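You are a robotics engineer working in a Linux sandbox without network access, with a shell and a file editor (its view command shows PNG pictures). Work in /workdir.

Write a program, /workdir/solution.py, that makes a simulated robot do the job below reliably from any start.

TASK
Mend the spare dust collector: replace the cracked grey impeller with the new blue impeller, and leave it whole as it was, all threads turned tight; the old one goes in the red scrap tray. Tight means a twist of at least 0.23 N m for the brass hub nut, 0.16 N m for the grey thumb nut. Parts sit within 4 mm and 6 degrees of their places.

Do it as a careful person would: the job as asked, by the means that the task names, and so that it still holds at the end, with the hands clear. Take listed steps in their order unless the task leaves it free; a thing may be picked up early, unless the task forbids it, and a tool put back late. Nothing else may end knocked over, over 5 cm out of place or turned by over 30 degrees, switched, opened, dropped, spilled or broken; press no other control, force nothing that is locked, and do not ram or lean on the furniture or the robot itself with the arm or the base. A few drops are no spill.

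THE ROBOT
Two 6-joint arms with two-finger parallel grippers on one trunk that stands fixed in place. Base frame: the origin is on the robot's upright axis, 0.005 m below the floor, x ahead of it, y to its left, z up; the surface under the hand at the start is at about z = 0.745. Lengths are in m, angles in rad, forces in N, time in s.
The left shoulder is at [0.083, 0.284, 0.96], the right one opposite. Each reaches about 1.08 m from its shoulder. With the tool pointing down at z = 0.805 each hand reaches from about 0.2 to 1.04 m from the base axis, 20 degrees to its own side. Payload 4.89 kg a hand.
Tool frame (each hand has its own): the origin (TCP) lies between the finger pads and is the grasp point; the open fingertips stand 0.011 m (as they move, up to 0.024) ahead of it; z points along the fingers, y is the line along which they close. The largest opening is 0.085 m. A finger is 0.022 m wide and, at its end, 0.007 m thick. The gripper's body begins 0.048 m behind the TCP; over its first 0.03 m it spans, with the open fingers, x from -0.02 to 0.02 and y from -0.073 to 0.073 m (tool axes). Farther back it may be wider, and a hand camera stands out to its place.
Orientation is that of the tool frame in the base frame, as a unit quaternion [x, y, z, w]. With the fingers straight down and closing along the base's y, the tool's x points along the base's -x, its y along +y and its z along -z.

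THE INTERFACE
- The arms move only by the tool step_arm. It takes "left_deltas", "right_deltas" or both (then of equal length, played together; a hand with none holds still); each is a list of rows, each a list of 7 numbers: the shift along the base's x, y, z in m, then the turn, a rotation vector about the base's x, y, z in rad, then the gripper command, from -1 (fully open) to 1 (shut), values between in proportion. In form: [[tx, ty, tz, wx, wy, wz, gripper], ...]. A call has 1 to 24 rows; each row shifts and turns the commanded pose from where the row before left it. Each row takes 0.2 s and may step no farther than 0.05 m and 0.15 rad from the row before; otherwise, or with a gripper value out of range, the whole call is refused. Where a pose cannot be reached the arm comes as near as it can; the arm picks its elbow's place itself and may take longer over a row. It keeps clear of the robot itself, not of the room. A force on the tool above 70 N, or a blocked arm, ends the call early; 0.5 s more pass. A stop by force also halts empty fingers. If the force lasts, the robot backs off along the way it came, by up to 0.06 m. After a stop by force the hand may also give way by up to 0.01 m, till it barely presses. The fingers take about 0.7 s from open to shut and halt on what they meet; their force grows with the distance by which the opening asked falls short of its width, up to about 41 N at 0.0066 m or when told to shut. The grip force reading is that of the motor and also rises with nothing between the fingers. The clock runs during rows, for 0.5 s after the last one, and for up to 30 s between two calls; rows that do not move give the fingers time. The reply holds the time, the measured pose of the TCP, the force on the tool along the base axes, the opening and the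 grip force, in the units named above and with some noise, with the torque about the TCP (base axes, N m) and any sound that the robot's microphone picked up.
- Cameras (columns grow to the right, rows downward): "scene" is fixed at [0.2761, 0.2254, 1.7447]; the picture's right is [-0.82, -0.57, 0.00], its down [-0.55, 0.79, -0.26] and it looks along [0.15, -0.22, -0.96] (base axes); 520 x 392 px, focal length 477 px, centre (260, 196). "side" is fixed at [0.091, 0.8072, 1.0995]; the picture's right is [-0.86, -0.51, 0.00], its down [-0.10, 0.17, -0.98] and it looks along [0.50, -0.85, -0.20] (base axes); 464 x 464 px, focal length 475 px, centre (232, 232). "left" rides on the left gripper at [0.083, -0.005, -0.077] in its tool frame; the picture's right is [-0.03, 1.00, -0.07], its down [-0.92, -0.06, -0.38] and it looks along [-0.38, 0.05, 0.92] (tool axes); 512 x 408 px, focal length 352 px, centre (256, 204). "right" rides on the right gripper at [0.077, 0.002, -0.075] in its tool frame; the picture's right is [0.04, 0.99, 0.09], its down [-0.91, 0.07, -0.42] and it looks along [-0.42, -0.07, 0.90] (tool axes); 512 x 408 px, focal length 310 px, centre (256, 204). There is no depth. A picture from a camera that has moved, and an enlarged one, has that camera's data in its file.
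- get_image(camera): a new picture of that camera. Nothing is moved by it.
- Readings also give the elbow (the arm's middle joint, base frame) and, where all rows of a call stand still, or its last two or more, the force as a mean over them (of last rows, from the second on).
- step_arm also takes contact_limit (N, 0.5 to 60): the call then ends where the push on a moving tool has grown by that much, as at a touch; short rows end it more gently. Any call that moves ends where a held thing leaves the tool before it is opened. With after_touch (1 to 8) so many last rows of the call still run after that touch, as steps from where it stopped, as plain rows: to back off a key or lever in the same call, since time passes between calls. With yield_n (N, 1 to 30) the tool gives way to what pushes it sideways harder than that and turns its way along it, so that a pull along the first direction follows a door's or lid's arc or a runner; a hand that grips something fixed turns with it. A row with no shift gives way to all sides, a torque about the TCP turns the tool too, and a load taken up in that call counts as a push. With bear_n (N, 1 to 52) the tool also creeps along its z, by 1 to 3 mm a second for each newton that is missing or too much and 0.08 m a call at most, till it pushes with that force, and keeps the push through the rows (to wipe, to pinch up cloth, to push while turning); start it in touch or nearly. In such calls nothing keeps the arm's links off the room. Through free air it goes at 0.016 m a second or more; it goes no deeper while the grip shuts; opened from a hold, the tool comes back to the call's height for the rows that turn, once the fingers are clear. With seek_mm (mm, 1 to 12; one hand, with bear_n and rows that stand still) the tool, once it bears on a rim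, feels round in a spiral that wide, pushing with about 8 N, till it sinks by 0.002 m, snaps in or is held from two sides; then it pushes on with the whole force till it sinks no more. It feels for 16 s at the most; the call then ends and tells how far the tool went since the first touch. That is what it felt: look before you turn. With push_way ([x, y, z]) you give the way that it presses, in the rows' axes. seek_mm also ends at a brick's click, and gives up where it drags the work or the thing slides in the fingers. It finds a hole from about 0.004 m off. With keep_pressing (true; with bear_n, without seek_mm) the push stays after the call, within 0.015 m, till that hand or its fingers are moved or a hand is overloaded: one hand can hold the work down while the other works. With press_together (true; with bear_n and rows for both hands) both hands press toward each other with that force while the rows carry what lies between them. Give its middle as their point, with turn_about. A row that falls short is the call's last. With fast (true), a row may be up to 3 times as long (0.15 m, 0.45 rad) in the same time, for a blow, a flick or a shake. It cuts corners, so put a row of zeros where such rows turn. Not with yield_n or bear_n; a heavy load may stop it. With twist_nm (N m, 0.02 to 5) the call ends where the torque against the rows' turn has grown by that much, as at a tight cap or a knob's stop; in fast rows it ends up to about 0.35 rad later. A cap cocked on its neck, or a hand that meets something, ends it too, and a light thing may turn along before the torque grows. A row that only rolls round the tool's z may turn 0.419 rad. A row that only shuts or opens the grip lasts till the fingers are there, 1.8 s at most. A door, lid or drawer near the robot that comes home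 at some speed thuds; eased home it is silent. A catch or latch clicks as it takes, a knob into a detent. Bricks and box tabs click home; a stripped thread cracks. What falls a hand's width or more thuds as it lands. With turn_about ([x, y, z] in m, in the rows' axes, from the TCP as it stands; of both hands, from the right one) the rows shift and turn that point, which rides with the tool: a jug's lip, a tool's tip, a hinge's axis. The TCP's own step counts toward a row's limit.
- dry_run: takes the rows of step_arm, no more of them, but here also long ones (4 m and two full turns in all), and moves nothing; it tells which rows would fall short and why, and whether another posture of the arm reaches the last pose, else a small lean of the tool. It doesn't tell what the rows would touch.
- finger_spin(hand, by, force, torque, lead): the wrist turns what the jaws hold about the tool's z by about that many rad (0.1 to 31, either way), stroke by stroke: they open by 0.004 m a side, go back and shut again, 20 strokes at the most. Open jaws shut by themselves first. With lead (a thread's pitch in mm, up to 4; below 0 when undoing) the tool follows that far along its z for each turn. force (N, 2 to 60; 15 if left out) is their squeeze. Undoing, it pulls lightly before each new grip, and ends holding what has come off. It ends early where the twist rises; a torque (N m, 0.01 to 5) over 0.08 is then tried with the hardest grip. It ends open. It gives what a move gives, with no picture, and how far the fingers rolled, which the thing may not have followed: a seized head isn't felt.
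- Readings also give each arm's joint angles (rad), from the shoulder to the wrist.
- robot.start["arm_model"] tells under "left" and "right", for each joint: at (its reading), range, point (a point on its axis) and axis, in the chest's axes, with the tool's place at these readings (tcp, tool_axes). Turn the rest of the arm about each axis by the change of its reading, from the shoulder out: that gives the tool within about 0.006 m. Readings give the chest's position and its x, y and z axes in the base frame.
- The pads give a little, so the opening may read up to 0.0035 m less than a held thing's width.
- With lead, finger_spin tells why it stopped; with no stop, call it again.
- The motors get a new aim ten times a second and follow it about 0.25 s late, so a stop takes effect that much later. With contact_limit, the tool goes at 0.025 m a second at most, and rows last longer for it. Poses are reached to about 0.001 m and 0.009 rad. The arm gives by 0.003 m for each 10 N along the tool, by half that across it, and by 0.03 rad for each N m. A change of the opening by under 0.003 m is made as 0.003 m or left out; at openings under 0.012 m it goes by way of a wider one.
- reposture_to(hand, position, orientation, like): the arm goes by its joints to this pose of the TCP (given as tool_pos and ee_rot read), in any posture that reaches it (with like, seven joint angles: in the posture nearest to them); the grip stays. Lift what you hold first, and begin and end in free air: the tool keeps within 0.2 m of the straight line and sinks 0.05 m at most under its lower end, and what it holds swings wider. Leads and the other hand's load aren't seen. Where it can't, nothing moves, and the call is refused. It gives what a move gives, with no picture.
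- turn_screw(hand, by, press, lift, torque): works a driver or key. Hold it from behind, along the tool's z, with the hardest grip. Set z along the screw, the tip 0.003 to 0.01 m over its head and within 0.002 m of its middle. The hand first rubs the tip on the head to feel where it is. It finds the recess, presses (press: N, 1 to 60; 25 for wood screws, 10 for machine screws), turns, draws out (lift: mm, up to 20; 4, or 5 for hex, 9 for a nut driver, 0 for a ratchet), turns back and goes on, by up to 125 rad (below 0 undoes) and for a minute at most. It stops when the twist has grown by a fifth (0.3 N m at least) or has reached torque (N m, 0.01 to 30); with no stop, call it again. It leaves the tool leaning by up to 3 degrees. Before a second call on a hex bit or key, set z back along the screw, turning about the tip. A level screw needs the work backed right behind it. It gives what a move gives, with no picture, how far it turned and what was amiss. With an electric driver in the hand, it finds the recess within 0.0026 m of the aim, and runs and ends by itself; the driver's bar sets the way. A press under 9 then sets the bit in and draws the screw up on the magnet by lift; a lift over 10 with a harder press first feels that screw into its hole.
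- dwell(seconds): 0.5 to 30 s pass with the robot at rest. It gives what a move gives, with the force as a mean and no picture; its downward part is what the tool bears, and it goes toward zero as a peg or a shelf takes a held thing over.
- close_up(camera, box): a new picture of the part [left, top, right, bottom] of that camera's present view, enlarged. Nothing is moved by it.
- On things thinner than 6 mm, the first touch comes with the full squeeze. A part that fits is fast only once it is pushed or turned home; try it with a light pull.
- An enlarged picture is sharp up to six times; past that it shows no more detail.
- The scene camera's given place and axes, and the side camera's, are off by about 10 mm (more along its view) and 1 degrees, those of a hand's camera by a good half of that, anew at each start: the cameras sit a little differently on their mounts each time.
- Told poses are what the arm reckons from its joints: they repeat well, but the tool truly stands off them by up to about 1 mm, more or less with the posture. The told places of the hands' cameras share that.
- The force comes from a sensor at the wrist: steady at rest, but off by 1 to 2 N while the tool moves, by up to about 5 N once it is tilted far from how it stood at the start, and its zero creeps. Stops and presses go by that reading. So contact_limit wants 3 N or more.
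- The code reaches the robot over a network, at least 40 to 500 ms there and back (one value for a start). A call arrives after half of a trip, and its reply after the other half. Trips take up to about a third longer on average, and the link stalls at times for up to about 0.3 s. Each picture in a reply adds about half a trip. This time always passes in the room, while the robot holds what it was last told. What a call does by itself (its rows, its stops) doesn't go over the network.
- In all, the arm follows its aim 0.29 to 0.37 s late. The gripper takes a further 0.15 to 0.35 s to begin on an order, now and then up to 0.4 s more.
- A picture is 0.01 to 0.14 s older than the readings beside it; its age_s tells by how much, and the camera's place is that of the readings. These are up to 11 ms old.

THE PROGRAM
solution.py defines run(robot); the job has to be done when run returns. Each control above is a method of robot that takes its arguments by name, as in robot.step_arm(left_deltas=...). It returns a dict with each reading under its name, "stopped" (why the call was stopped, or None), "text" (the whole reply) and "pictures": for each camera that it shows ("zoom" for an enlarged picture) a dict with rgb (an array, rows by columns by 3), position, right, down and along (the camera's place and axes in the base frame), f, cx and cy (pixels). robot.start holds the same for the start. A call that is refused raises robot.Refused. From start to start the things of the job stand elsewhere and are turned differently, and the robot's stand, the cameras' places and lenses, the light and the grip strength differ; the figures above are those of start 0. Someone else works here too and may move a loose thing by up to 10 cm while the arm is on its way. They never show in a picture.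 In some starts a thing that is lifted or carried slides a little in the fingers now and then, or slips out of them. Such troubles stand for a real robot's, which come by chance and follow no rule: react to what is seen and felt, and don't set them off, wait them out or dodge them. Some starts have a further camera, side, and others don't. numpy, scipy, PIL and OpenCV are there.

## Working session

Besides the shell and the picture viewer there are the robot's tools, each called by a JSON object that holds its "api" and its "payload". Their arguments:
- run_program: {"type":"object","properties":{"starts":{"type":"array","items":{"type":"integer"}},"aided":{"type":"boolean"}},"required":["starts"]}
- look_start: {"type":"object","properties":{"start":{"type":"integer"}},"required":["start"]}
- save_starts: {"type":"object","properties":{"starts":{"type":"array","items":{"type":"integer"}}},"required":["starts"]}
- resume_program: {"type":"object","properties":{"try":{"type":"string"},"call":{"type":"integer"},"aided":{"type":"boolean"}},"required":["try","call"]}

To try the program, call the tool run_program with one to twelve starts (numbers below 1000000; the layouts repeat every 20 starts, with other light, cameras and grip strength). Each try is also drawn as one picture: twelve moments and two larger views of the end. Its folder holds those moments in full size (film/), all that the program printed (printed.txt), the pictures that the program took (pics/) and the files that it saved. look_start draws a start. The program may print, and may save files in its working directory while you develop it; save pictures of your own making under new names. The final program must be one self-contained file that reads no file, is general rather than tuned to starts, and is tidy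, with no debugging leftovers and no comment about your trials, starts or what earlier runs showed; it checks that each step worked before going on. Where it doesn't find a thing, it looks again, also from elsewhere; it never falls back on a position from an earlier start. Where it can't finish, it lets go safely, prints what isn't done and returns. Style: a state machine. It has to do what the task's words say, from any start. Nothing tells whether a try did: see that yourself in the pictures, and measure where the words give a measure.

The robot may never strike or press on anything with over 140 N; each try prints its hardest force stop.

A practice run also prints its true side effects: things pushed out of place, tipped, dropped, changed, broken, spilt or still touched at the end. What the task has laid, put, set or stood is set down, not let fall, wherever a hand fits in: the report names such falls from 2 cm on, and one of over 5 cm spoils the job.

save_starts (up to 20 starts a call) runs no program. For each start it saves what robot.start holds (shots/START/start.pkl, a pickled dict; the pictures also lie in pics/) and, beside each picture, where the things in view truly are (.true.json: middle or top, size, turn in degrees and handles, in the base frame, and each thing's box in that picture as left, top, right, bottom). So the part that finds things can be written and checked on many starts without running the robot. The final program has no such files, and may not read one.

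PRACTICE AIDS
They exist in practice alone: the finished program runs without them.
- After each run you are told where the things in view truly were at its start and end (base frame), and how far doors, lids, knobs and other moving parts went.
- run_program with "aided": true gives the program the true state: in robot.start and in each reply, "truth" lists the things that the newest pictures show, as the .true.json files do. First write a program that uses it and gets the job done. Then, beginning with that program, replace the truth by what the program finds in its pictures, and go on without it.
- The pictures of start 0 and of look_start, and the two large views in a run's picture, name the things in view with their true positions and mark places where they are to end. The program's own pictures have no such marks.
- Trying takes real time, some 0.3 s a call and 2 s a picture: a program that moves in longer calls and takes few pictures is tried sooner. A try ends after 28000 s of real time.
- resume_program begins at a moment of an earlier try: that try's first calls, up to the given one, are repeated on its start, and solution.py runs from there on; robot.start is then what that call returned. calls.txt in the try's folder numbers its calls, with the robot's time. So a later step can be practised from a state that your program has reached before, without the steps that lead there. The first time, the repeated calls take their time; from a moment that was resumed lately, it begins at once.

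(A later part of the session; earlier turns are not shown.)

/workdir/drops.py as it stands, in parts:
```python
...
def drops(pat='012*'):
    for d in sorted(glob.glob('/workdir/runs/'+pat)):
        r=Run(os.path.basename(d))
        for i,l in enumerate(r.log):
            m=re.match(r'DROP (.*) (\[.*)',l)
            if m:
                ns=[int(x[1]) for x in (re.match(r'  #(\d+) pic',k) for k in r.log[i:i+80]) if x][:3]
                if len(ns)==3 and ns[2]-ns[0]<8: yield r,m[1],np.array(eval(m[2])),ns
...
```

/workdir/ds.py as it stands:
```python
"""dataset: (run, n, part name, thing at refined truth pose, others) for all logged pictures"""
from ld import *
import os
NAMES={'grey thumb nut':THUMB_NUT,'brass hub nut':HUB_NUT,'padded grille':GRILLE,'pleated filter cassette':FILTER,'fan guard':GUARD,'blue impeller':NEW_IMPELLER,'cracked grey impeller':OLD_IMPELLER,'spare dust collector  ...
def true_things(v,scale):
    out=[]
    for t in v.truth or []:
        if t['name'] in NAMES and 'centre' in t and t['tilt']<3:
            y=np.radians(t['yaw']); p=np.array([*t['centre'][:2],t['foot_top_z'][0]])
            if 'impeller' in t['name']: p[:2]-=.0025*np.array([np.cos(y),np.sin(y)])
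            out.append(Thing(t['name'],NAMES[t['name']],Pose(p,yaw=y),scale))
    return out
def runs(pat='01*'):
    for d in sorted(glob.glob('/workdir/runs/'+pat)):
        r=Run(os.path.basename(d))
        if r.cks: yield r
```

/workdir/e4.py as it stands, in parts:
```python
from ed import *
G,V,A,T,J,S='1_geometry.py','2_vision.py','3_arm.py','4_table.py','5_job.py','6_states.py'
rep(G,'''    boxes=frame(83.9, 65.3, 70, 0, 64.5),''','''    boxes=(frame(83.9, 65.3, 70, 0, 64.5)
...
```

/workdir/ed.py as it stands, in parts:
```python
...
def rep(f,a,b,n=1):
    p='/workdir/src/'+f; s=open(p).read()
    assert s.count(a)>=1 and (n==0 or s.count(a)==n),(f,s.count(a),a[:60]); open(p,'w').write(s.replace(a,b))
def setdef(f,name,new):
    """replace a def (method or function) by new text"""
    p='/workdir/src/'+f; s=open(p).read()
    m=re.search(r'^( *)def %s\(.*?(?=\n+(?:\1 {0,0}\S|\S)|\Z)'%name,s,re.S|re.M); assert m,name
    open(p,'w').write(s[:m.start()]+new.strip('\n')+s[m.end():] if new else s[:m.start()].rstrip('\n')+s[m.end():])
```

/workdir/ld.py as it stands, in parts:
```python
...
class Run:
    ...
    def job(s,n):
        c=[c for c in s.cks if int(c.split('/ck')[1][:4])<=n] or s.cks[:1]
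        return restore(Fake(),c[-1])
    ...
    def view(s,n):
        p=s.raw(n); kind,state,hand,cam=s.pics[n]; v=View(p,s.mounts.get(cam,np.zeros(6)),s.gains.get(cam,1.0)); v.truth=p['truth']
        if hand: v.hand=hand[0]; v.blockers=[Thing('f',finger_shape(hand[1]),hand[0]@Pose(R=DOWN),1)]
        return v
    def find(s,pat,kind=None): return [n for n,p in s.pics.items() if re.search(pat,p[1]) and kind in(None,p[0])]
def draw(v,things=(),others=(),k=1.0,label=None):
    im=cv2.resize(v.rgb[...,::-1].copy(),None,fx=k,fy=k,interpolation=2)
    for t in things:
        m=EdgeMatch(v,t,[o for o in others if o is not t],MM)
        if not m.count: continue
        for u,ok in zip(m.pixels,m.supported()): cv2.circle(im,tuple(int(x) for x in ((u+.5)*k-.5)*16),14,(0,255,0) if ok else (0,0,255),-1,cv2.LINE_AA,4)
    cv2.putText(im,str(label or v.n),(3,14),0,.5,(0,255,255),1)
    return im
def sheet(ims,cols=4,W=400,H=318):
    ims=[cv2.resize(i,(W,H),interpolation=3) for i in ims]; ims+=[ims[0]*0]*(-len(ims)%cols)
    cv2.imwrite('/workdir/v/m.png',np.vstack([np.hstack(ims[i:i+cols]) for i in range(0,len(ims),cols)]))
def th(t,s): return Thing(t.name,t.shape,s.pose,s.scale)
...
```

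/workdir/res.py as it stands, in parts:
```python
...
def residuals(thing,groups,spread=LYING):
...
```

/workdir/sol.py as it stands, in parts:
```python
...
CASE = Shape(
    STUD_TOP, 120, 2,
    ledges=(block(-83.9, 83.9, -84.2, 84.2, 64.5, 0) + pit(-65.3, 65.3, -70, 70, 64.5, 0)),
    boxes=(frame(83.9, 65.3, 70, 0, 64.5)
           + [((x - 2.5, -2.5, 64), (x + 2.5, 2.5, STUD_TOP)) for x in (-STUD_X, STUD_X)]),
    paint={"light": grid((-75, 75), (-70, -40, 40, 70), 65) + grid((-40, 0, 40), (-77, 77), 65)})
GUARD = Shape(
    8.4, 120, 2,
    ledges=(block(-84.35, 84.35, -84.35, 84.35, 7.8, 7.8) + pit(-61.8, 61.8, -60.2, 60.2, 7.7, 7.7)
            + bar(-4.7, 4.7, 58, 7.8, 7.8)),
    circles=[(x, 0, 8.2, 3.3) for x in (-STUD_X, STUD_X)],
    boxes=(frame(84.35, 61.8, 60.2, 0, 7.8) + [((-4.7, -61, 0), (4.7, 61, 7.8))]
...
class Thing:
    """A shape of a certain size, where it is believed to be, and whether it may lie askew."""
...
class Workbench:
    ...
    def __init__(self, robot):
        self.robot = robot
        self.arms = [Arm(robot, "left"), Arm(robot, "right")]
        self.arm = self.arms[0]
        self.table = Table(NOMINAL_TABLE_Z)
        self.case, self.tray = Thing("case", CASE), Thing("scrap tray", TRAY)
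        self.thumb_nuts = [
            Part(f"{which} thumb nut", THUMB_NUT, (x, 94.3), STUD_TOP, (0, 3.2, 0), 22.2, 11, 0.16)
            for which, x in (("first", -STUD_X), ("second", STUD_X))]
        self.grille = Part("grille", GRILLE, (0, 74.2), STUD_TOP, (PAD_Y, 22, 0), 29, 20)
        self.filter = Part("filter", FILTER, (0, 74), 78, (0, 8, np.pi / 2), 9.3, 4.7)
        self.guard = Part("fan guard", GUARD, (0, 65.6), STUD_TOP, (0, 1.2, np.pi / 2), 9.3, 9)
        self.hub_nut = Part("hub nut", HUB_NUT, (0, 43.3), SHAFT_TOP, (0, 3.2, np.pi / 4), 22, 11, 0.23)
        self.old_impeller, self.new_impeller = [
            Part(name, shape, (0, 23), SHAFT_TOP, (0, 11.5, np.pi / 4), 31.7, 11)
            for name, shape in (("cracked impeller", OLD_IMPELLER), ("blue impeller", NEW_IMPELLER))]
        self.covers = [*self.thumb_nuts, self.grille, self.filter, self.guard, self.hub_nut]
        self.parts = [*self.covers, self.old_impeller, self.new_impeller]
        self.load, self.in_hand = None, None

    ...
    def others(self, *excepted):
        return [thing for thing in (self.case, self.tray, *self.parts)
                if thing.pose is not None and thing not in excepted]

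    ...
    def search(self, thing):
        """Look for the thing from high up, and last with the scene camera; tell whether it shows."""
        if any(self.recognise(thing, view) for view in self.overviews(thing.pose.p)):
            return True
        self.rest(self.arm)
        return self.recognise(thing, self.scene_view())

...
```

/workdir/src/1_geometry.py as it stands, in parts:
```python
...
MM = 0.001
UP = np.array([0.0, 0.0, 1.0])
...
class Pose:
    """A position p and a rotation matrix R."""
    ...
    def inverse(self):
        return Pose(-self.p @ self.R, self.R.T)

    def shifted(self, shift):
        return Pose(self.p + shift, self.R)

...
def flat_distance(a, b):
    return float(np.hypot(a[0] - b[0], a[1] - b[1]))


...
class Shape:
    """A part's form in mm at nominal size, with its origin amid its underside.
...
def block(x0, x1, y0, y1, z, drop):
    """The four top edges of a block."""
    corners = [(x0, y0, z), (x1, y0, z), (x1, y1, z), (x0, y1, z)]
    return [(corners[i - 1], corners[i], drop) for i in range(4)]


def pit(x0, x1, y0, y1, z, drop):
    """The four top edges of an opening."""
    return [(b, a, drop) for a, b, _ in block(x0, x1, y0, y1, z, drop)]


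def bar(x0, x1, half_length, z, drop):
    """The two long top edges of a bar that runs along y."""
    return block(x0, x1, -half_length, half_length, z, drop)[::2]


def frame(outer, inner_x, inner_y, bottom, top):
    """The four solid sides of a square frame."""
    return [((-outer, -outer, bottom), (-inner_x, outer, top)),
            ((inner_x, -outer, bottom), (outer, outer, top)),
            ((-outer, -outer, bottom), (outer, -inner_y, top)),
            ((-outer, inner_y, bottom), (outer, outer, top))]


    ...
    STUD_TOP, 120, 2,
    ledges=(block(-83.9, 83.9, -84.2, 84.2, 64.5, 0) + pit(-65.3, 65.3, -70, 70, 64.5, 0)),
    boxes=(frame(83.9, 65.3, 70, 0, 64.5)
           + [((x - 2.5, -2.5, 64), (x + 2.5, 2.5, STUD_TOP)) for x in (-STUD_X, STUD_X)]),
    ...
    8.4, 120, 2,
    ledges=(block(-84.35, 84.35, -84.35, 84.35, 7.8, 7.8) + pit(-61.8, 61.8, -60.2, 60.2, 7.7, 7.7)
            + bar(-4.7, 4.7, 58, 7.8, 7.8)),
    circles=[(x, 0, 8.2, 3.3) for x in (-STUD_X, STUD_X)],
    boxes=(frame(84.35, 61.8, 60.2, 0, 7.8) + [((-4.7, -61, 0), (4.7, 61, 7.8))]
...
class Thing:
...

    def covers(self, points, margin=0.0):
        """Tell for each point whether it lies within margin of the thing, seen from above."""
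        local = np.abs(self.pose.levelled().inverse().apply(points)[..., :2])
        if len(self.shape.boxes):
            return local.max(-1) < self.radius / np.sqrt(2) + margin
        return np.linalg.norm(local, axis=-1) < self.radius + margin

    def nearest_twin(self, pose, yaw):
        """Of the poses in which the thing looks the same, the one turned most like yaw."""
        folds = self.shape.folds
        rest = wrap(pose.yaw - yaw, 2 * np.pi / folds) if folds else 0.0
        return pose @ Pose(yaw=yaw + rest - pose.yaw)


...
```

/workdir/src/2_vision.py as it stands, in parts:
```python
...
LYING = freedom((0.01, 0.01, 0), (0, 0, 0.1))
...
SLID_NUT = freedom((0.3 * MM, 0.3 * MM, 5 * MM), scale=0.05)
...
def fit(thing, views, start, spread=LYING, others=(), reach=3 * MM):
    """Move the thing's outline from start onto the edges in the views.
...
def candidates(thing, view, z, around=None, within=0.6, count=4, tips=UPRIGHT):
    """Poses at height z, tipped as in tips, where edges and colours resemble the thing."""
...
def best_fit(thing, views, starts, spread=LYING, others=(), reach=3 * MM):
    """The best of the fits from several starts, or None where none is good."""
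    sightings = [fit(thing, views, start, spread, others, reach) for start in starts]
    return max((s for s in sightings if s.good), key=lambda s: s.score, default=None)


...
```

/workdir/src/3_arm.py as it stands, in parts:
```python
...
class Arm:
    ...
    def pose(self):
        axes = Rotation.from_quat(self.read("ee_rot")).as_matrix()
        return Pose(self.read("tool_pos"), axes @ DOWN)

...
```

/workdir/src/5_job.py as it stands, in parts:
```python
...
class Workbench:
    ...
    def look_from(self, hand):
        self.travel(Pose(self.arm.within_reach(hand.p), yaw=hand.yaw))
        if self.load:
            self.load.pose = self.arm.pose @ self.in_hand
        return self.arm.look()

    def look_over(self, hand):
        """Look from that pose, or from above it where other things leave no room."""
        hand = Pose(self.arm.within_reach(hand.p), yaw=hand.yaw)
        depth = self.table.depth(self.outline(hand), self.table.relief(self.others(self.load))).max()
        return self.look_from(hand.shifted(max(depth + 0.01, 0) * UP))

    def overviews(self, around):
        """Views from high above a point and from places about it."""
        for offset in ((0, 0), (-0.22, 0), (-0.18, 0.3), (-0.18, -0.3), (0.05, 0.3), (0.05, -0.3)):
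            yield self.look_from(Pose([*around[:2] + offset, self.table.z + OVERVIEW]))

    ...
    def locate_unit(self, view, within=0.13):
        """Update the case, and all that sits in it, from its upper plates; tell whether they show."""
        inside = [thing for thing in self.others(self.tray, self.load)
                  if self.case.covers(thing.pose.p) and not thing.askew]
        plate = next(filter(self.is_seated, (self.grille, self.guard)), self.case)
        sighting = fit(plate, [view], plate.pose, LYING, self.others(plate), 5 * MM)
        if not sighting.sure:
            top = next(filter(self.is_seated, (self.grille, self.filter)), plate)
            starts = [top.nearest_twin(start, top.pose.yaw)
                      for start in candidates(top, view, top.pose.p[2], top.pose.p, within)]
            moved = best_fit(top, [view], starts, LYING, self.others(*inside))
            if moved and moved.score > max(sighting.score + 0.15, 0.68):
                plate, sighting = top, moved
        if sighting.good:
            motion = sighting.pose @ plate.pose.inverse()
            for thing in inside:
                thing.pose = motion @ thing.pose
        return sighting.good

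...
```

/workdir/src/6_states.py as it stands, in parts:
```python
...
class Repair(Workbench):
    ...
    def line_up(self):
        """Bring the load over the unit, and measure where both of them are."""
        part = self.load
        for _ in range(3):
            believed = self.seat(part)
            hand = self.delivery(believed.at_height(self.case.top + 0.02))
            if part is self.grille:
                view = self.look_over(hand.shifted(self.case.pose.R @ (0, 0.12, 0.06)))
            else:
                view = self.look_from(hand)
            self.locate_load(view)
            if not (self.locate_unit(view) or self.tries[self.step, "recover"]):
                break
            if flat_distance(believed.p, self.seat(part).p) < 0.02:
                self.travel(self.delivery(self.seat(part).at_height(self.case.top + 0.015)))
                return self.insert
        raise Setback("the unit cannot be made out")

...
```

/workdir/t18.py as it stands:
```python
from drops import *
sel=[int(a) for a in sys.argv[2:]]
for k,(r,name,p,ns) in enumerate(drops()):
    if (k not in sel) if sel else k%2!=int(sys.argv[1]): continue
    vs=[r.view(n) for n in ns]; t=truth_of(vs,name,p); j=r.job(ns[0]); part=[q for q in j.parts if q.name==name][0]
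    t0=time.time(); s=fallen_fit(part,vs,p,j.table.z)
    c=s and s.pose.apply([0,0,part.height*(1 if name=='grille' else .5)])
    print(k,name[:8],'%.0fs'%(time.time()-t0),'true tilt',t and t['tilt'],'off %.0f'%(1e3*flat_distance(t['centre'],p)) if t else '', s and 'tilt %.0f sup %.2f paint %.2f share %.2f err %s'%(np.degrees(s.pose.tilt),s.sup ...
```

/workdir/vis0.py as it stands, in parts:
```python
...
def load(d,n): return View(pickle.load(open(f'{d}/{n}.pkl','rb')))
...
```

```bash
cd /workdir && grep -c "def loosen\|def locate_fallen" sol.py
cat > t20.py <<'E'
from ds import *
import res, io, contextlib
R=[r for r in runs('01[12]*') if r.find('inspect take off hub','left')]
def groups(name,pat,per,held=False):
    g=[]
    for r in R:
        sc=r.job(0).case.scale
        for n in r.find(pat,'left')[:per]:
            v=r.view(n); ts=true_things(v,sc); t=[x for x in ts if x.name==name]
            if t: g.append(([v],t[0].pose,[x for x in ts if x is not t[0]],sc))
    return g
for name,shape,pat,per in (('spare dust collector case',CASE,'inspect (take off hub|scrap)|line_up fit (hub|blue)',4),('fan guard',GUARD,'line_up fit fan|pick_up fit fan',2),('fan guard',GUARD,'inspect take off fan',2)):
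    print(name,pat); f=io.StringIO()
    with contextlib.redirect_stdout(f): res.residuals(Thing(name,shape),groups(name,pat,per))
    L=f.getvalue().split('\n'); print(' sup',' '.join(re.search(r'sup 0?(\S+)',l)[1] for l in L if ' sup ' in l)); print('\n'.join(l for l in L if l.startswith('   ')).replace('np.float64',''))
E
python3 t20.py
```

```text
2
spare dust collector case inspect (take off hub|scrap)|line_up fit (hub|blue)
 sup .85 .85 .73 .86 .90 .82 .89 .87 .89 .91 .00 .86 .78 .63 .00 .80 .78 .90 .94 1.00 .76 .74 .00 .84 .92 .79 1.00 .76 .92 .92 .77 .82 .88 .69 1.00 .87 .83 .80 .00 .85 .84 .84 .93 .96 .90 .87 .00 .86 .92 .95 .00 .85 .56 .70 .00 .75
   ('x', -65.3, (64.5)) 5174 out -0.86 up -0.91 +- [0.01 0.02] mad 1.55
   ('x', 83.9, (64.5)) 5294 out 0.08 up 0.22 +- [0.01 0.01] mad 0.69
   ('y', -70.0, (64.5)) 4944 out 0.00 up -0.35 +- [0.01 0.02] mad 0.67
   ('y', 84.2, (64.5)) 5479 out -0.00 up 0.37 +- [0.01 0.02] mad 0.66
fan guard line_up fit fan|pick_up fit fan
 sup .96 .97 .56 .86 .60 .84 .73 .98 .80
   ('c', 3.3, 8.2) 232 out 0.32 up -0.00 +- [0.02 0.04] mad 0.83
   ('x', -61.8, (0.0)) 856 out -0.36 up -0.35 +- [0.06 0.13] mad 0.81
   ('x', -61.8, (7.7)) 772 out -0.32 up 0.27 +- [0.07 0.14] mad 0.86
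   ('x', 4.7, (7.8)) 723 out 0.10 up -2.17 +- [0.02 0.37] mad 1.04
   ('x', 84.3, (7.8)) 798 out -0.08 up 0.58 +- [0.06 0.1 ] mad 0.78
   ('y', -60.2, (0.0)) 75 out -0.10 up 0.35 +- [0.43 0.45] mad 0.65
   ('y', -60.2, (7.7)) 514 out 0.02 up 0.21 +- [0.02 0.05] mad 0.98
   ('y', 84.3, (7.8)) 551 out 0.08 up 0.08 +- [0.01 0.05] mad 0.54
fan guard inspect take off fan
 sup .96 .98 .94 .97 .96 .99 .91 .99 .91 .98 .95 .96 .97 .98 .99 .99 .69 .82 .88 .95 .94 .98 .93 .97 .99 .99 .95 .98
   ('c', 3.3, 8.2) 423 out 0.14 up 0.02 +- [0.02 0.06] mad 0.64
   ('x', -61.8, (0.0)) 504 out -1.12 up -2.69 +- [0.2  0.61] mad 0.34
   ('x', -61.8, (7.7)) 476 out -0.57 up -0.87 +- [0.21 0.61] mad 0.59
   ('x', 4.7, (7.8)) 2116 out 0.15 up -4.85 +- [0.01 0.31] mad 0.77
   ('x', 84.3, (7.8)) 2988 out 0.09 up 0.29 +- [0.07 0.18] mad 0.57
   ('y', -60.2, (0.0)) 716 out -0.49 up 0.01 +- [0.47 0.73] mad 0.61
   ('y', -60.2, (7.7)) 1713 out -0.07 up -0.13 +- [0.02 0.03] mad 1.01
   ('y', 84.3, (7.8)) 2365 out 0.08 up 0.06 +- [0.01 0.03] mad 0.60
```

```bash
cd /workdir && cat > t21.py <<'E'
from ds import *
ims=[];o={}
for r in runs('01[01]*'):
    for c in [c for c in r.cks if 'line_up' in c]:
        n0=int(c.split('/ck')[1][:4]); j=r.job(n0); ns=[n for n in r.pics if n0<n<n0+8]
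        for t in (j.case,j.tray,*j.parts): t.askew=False
        if not ns or j.load is None or j.load is j.grille: continue
        v=r.view(ns[0]); j.load.pose=v.hand@j.in_hand
        plate = next(filter(j.is_seated, (j.grille, j.guard)), j.case)
        s=fit(plate,[v],plate.pose,LYING,j.others(plate),5*MM); h=fit(j.load,[v],j.load.pose,SLID_NUT if j.load.torque else LYING)
        o.setdefault(j.load.name,[]).append('%s:%.2f/%.2f/%.2f h%.2f'%(r.d[-2:],s.support,s.paint,s.share,h.score))
        if r.d[-2:] in('62','70') and j.load.name[:3] in('blu','fan','hub') and len(ims)<6: ims.append(draw(v,[th(plate,s),th(j.load,h)],j.others(plate,j.load)))
for k,a in o.items(): print(k,' '.join(a).replace('0.','.'))
sheet(ims,3,512,408)
E
python3 t21.py
```

```text
blue impeller 60:.71/.91/.79 h.83 62:.54/.75/.64 h.76 63:.78/1.00/.75 h.77 66:.67/.90/.75 h.81 69:.72/1.00/.80 h.83 70:.73/1.00/.69 h.79 72:.72/1.00/.69 h.79 78:.64/.73/.67 h.79
hub nut 60:.79/1.00/.82 h.91 62:.86/.92/.74 h.96 63:.80/1.00/.83 h.97 66:.84/1.00/.82 h.92 69:.82/1.00/.84 h.93 70:.92/1.00/.77 h.96 72:.88/1.00/.77 h.97 78:.85/1.00/.71 h.94
fan guard 62:.79/.00/.37 h.14 63:.80/1.00/.16 h.72 69:.68/1.00/.29 h.66 69:.27/1.00/.07 h.63 70:1.00/1.00/.02 h.88 72:1.00/1.00/.02 h.77
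filter 62:.95/1.00/.14 h.99 63:.98/1.00/.22 h.99 69:.95/1.00/.22 h.94 70:.96/1.00/.20 h1.00 72:.96/1.00/.20 h1.00
second thumb nut 63:.92/1.00/.55 h1.00
first thumb nut 63:1.00/1.00/.41 h.99
```

View /workdir/v/m.png

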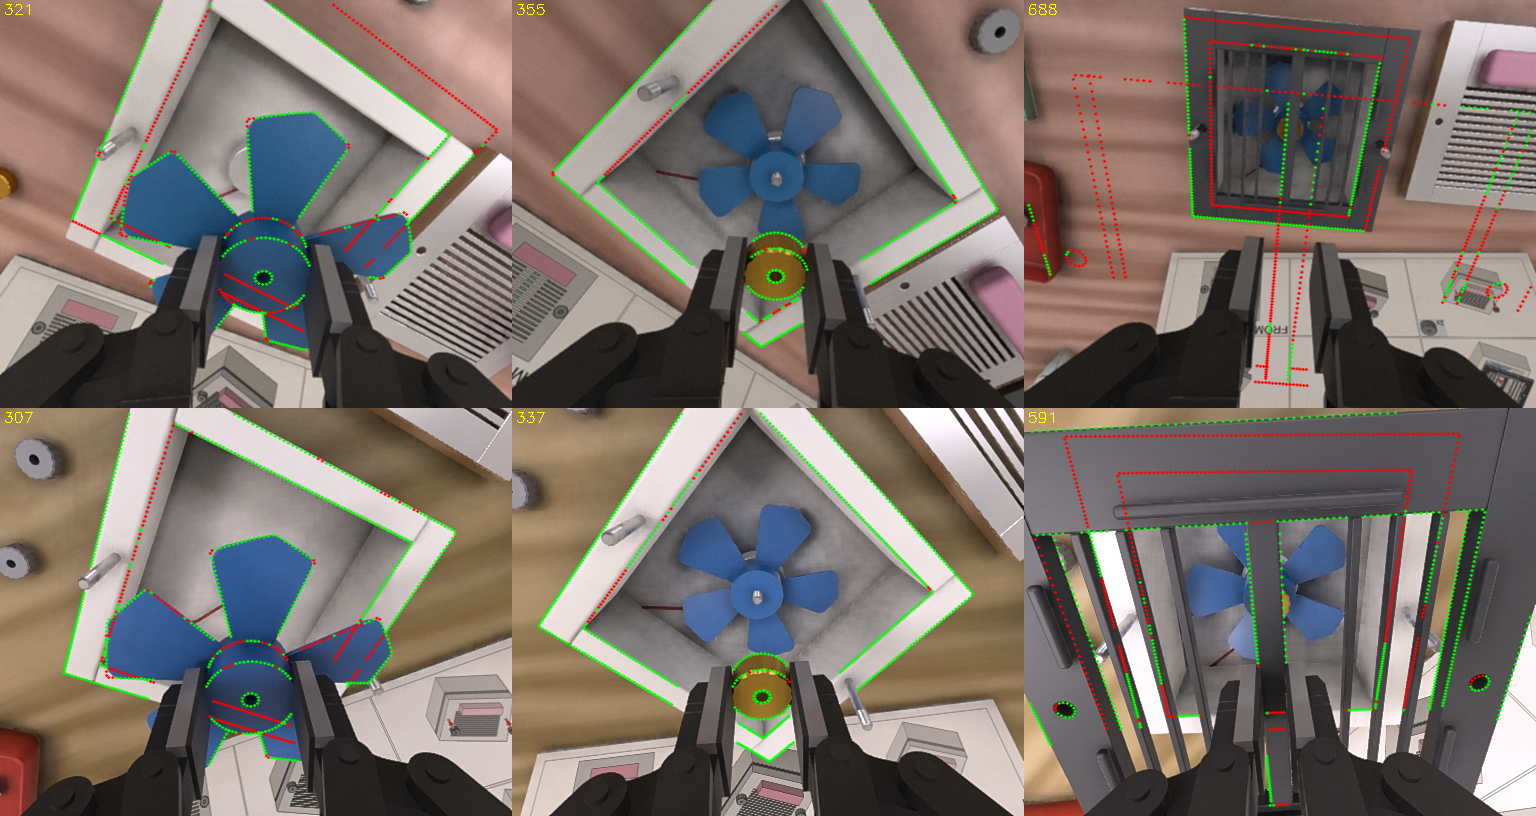

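```bash
cd /workdir && grep "T spare" runs/011_start62/log.txt | head -5; cat > e5.py <<'E'
from ed import *
G,V,A,T,J,S='1_geometry.py','2_vision.py','3_arm.py','4_table.py','5_job.py','6_states.py'
rep(G,'''    ledges=(block(-84.35, 84.35, -84.35, 84.35, 7.8, 7.8) + pit(-61.8, 61.8, -60.2, 60.2, 7.7, 7.7)
            + bar(-4.7, 4.7, 58, 7.8, 7.8)),
    circles=[(x, 0, 8.2, 3.3) for''','''    ledges=(block(-84.4, 84.4, -84.4, 84.4, 8, 8) + pit(-60, 60, -60.2, 60.2, 7.7, 7.7)[1::2]
            + bar(-4.8, 4.8, 58, 7, 7)),
    circles=[(x, 0, 8.2, 3.5) for''')
rep(G,'pit(-65.3, 65.3, -70, 70, 64.5, 0)','pit(-65.7, 65.7, -70, 70, 64.1, 0)')
rep(G,'frame(83.9, 65.3, 70, 0, 64.5)','frame(83.9, 65.7, 70, 0, 64.1)')
rep(G,'''    def covers(self, points''','''    def screen(self):
        """What hides other things: for an impeller, the whole disc that its blades sweep."""
        if len(self.shape.boxes) or not self.shape.folds:
            return self
        disc = Shape(cylinders=[*self.shape.cylinders, (0, 0, 6, 10, self.shape.radius)])
        return Thing(self.name, disc, self.pose, self.scale)

    def covers(self, points''')
rep(J,'''        sighting = fit(plate, [view], plate.pose, LYING, self.others(plate), 5 * MM)
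''','''        held = [self.load.screen()] if self.load else []
        sighting = fit(plate, [view], plate.pose, LYING, self.others(plate) + held, 5 * MM)
        sighting = sighting._replace(share=2 * sighting.share)
''')
rep(J,'LYING, self.others(*inside))','LYING, self.others(*inside) + held)')
rep(S,'''            if part is self.grille:
                view = self.look_over(hand.shifted(self.case.pose.R @ (0, 0.12, 0.06)))
            else:
''','''            if part is self.grille:
                view = self.look_over(hand.shifted(self.case.pose.R @ (0, 0.12, 0.06)))
            elif part is self.guard:
                view = self.look_over(hand @ Pose([-0.05, 0, 0.09]))
            else:
''')
E
python3 e5.py && ./build.sh dev && python3 t21.py | grep guard && sed -i 's/fallen_fit(part,vs,p,j.table.z)/fallen_fit(part,vs,np.r_[p[:2],j.table.z],[j.case])/' t18.py && python3 t18.py 0 4 8 10 16 19 22
```

```text
      T spare dust collector case [0.518, 0.125, 0.785] -99.0 0 [0.733, 0.837]
fan guard 62:.79/.00/.37 h.14 63:.86/.67/.26 h.90 69:.66/1.00/.29 h.97 69:1.00/1.00/.02 h.97 70:1.00/1.00/.02 h.95 72:1.00/1.00/.02 h.95
4 fan guar 6s true tilt 10 off 53 tilt 10 sup 1.00 paint 1.00 share 1.00 err [-0.  0. -2.]
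8 hub nut 2s true tilt 0 off 63 tilt 6 sup 0.96 paint 0.86 share 1.00 err [ 1. -1.  0.]
10 fan guar 7s true tilt 15 off 48 tilt 15 sup 0.95 paint 1.00 share 0.99 err [ 1. -0. -2.]
16 hub nut 3s true tilt 90 off 126 tilt 94 sup 0.77 paint 0.72 share 1.00 err [0. 6. 4.]
19 fan guar 7s true tilt 8 off 88 tilt 8 sup 0.96 paint 1.00 share 0.83 err [-1. -0. -2.]
22 blue imp 4s true tilt 169 off 105 tilt 12 sup 0.75 paint 1.00 share 1.00 err [1. 1. 7.]
```

```bash
cd /workdir && grep "fit case" runs/011_start62/log.txt | head -24 | sed -E 's/ tilt 0.0 sc [0-9.]+//' | cut -c1-140; python3 t21.py | grep blue
```

```text
    fit case #221 dof3 [0.5186 0.1251 0.7333] yaw -99.2 sup 0.89 paint 1.00 share 0.74 moved [ 0.1 -0.3  0. ]
    fit case #280 dof3 [0.5183 0.1255 0.7333] yaw -99.2 sup 0.86 paint 1.00 share 0.80 moved [-0.2  0.4  0. ]
    fit case #294 dof3 [0.5188 0.1248 0.7333] yaw -98.8 sup 1.00 paint 1.00 share 0.06 moved [ 0.4 -0.7  0. ]
    fit case #294 dof3 [0.7207 0.0338 0.7333] yaw -93.7 sup 0.23 paint 0.33 share 0.84 moved [-0.1  1.5  0. ]
    fit case #294 dof3 [0.7104 0.0801 0.7333] yaw -169.0 sup 0.26 paint 0.75 share 0.59 moved [2.1 0.4 0. ]
    fit case #294 dof3 [0.6437 0.0429 0.7333] yaw -98.0 sup 0.23 paint 0.78 share 0.63 moved [2.9 0.6 0. ]
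    fit case #294 dof3 [0.7188 0.0163 0.7333] yaw -94.9 sup 0.27 paint 0.31 share 0.89 moved [-2.   1.6  0. ]
    fit case #296 dof3 [0.519  0.1249 0.7333] yaw -99.1 sup 0.98 paint 1.00 share 0.50 moved [ 0.7 -0.6  0. ]
    fit case #298 dof3 [0.5182 0.1251 0.7333] yaw -99.2 sup 0.65 paint 0.50 share 0.70 moved [-0.8  0.3  0. ]
    fit case #298 dof3 [0.5077 0.1268 0.7333] yaw -99.1 sup 0.66 paint 0.80 share 0.76 moved [-0.6  0.2  0. ]
    fit case #298 dof3 [0.4935 0.1291 0.7333] yaw -99.2 sup 0.61 paint 0.38 share 0.86 moved [-2.3 -0.1  0. ]
    fit case #298 dof3 [0.4805 0.1312 0.7333] yaw -99.2 sup 0.49 paint 0.43 share 0.95 moved [-2.7 -0.4  0. ]
    fit case #298 dof3 [0.5075 0.2838 0.7333] yaw -9.1 sup 0.31 paint 0.36 share 0.96 moved [-3.3 -2.9  0. ]
    fit case #321 dof3 [0.5042 0.1277 0.7333] yaw -99.2 sup 0.55 paint 0.75 share 0.65 moved [-3.5  0.9  0. ]
    fit case #321 dof3 [0.5184 0.1254 0.7333] yaw -99.2 sup 0.58 paint 0.91 share 0.74 moved [ 2.2 -0.7  0. ]
    fit case #321 dof3 [0.5154 0.1069 0.7333] yaw -99.2 sup 0.49 paint 0.50 share 0.69 moved [ 1.6 -4.2  0. ]
    fit case #321 dof3 [0.4906 0.1468 0.7333] yaw 175.3 sup 0.14 paint 0.25 share 0.59 moved [ 1.9 -4.3  0. ]
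    fit case #321 dof3 [0.5001 0.0119 0.7333] yaw -99.2 sup 0.26 paint 0.67 share 0.40 moved [-1.1  0.9  0. ]
    fit case #323 dof3 [0.5041 0.1281 0.7333] yaw -99.3 sup 0.52 paint 0.71 share 0.49 moved [-3.5  1.3  0. ]
    fit case #323 dof3 [0.5329 0.1233 0.7333] yaw -99.3 sup 0.49 paint 0.33 share 0.58 moved [ 4.5 -1.4  0. ]
    fit case #323 dof3 [0.5186 0.1257 0.7333] yaw -99.3 sup 0.64 paint 0.62 share 0.54 moved [ 2.7 -1.6  0. ]
    fit case #323 dof3 [0.5219 0.2897 0.7333] yaw -99.0 sup 0.41 paint 0.71 share 0.48 moved [-1.5  2.4  0. ]
    fit case #323 dof3 [0.5213 0.1393 0.7333] yaw 170.8 sup 0.43 paint 0.38 share 0.57 moved [2.9 2.1 0. ]
    fit case #325 dof3 [0.5041 0.1277 0.7333] yaw -99.3 sup 0.50 paint 0.50 share 0.99 moved [-3.6  0.9  0. ]
blue impeller 60:.81/.91/.78 h.83 62:.56/.75/.64 h.76 63:.79/1.00/.75 h.77 66:.74/.90/.75 h.81 69:.75/1.00/.80 h.83 70:.74/1.00/.69 h.79 72:.73/1.00/.69 h.79 78:.72/.73/.67 h.79
```

```bash
cd /workdir && cat > e6.py <<'E'
from ed import *
G,V,A,T,J,S='1_geometry.py','2_vision.py','3_arm.py','4_table.py','5_job.py','6_states.py'
setdef(J,'search_unit','')
setdef(J,'locate_unit','''
    def unit_things(self):
        return [thing for thing in self.others(self.tray, self.load)
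                if self.case.covers(thing.pose.p) and not thing.askew]

    def shift_unit(self, plate, pose):
        """Move the case, and all that sits in it, so that this plate comes to pose."""
        motion = pose @ plate.pose.inverse()
        for thing in self.unit_things():
            thing.pose = motion @ thing.pose

    def locate_unit(self, view):
        """Refine the unit's pose from its upper frame; tell whether that shows where it should."""
        plate = next(filter(self.is_seated, (self.grille, self.guard)), self.case)
        others = [thing.screen() for thing in self.others(plate)]
        sighting = fit(plate, [view], plate.pose, LYING, others, 5 * MM)
        shows = sighting._replace(share=2.5 * sighting.share).score > 0.62
        if shows:
            self.shift_unit(plate, sighting.pose)
        return shows

    def search_unit(self):
        """Look for the unit from high up, then measure its pose from close above it."""
        top = next(filter(self.is_seated, (self.grille, self.filter, self.guard)), self.case)
        for view in self.overviews(self.case.pose.p):
            starts = [top.nearest_twin(start, top.pose.yaw)
                      for start in candidates(top, view, top.pose.p[2], top.pose.p, 0.3)]
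            sighting = best_fit(top, [view], [top.pose, *starts], LYING, self.others(*self.unit_things()))
            if sighting and sighting.sure:
                self.shift_unit(top, sighting.pose)
                self.locate_unit(self.look_from(Pose(self.case.pose.p + 0.22 * UP)))
                return
''')
E
python3 e6.py && ./build.sh dev && cat > t22.py <<'E'
from drops import *
o=[]
for k,(r,name,p,ns) in enumerate(drops()):
    v=r.view(ns[0]); j=r.job(ns[0]); c=j.case
    s=best_fit(c,[v],candidates(c,v,c.pose.p[2],c.pose.p,.3))
    o.append('%d:%s'%(k,s and '%.2f/%.2f/%.1f/%.0f'%(s.support,s.paint,s.share,1e3*flat_distance(s.pose.p,c.pose.p))))
print(' '.join(o))
E
python3 t22.py
```

```text
0:None 1:0.99/1.00/1.0/3 2:0.78/1.00/0.6/3 3:0.93/1.00/1.0/3 4:None 5:0.92/1.00/1.0/3 6:None 7:0.97/1.00/1.0/1 8:0.94/1.00/0.7/1 9:0.99/1.00/1.0/0 10:0.82/0.71/1.0/1 11:None 12:None 13:None 14:0.98/1.00/0.4/1 15:1.00/1.00/1.0/0 16:0.96/1.00/1.0/0 17:0.82/1.00/0.9/0 18:0.88/1.00/1.0/0 19:0.99/1.00/0.6/0 20:0.84/1.00/1.0/0 21:None 22:0.95/1.00/1.0/0 23:1.00/1.00/1.0/1 24:0.78/1.00/1.0/0 25:0.79/1.00/1.0/1 26:0.81/1.00/1.0/0 27:0.78/1.00/1.0/0
```

```bash
cd /workdir && ls && wc -l src/*.py solution.py
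```

```text
__pycache__
build.sh
cal.pkl
drops.py
ds.py
dv.py
e1.py
e2.py
e3.py
e4.py
e5.py
e6.py
ed.py
ex.py
ik.py
ld.py
lib0.py
lib1.py
mont.py
nuts.pkl
pics
probe12.py
res.py
runs
sb.sh
seg.sh
shots
show.py
sol.py
solution.py
src
start0
t1.py
t10.py
t11.py
t12.py
t13.py
t14.py
t15.py
t16.py
t17.py
t18.py
t19.py
t2.py
t20.py
t21.py
t22.py
t3.py
t4.py
t5.py
t6.py
t7.py
t8.py
t9.py
tmap.py
tr.py
tw.py
v
vis0.py
   385 src/1_geometry.py
   367 src/2_vision.py
   148 src/3_arm.py
    86 src/4_table.py
   377 src/5_job.py
   379 src/6_states.py
    93 src/dev.py
  1835 solution.py
  3670 total
```

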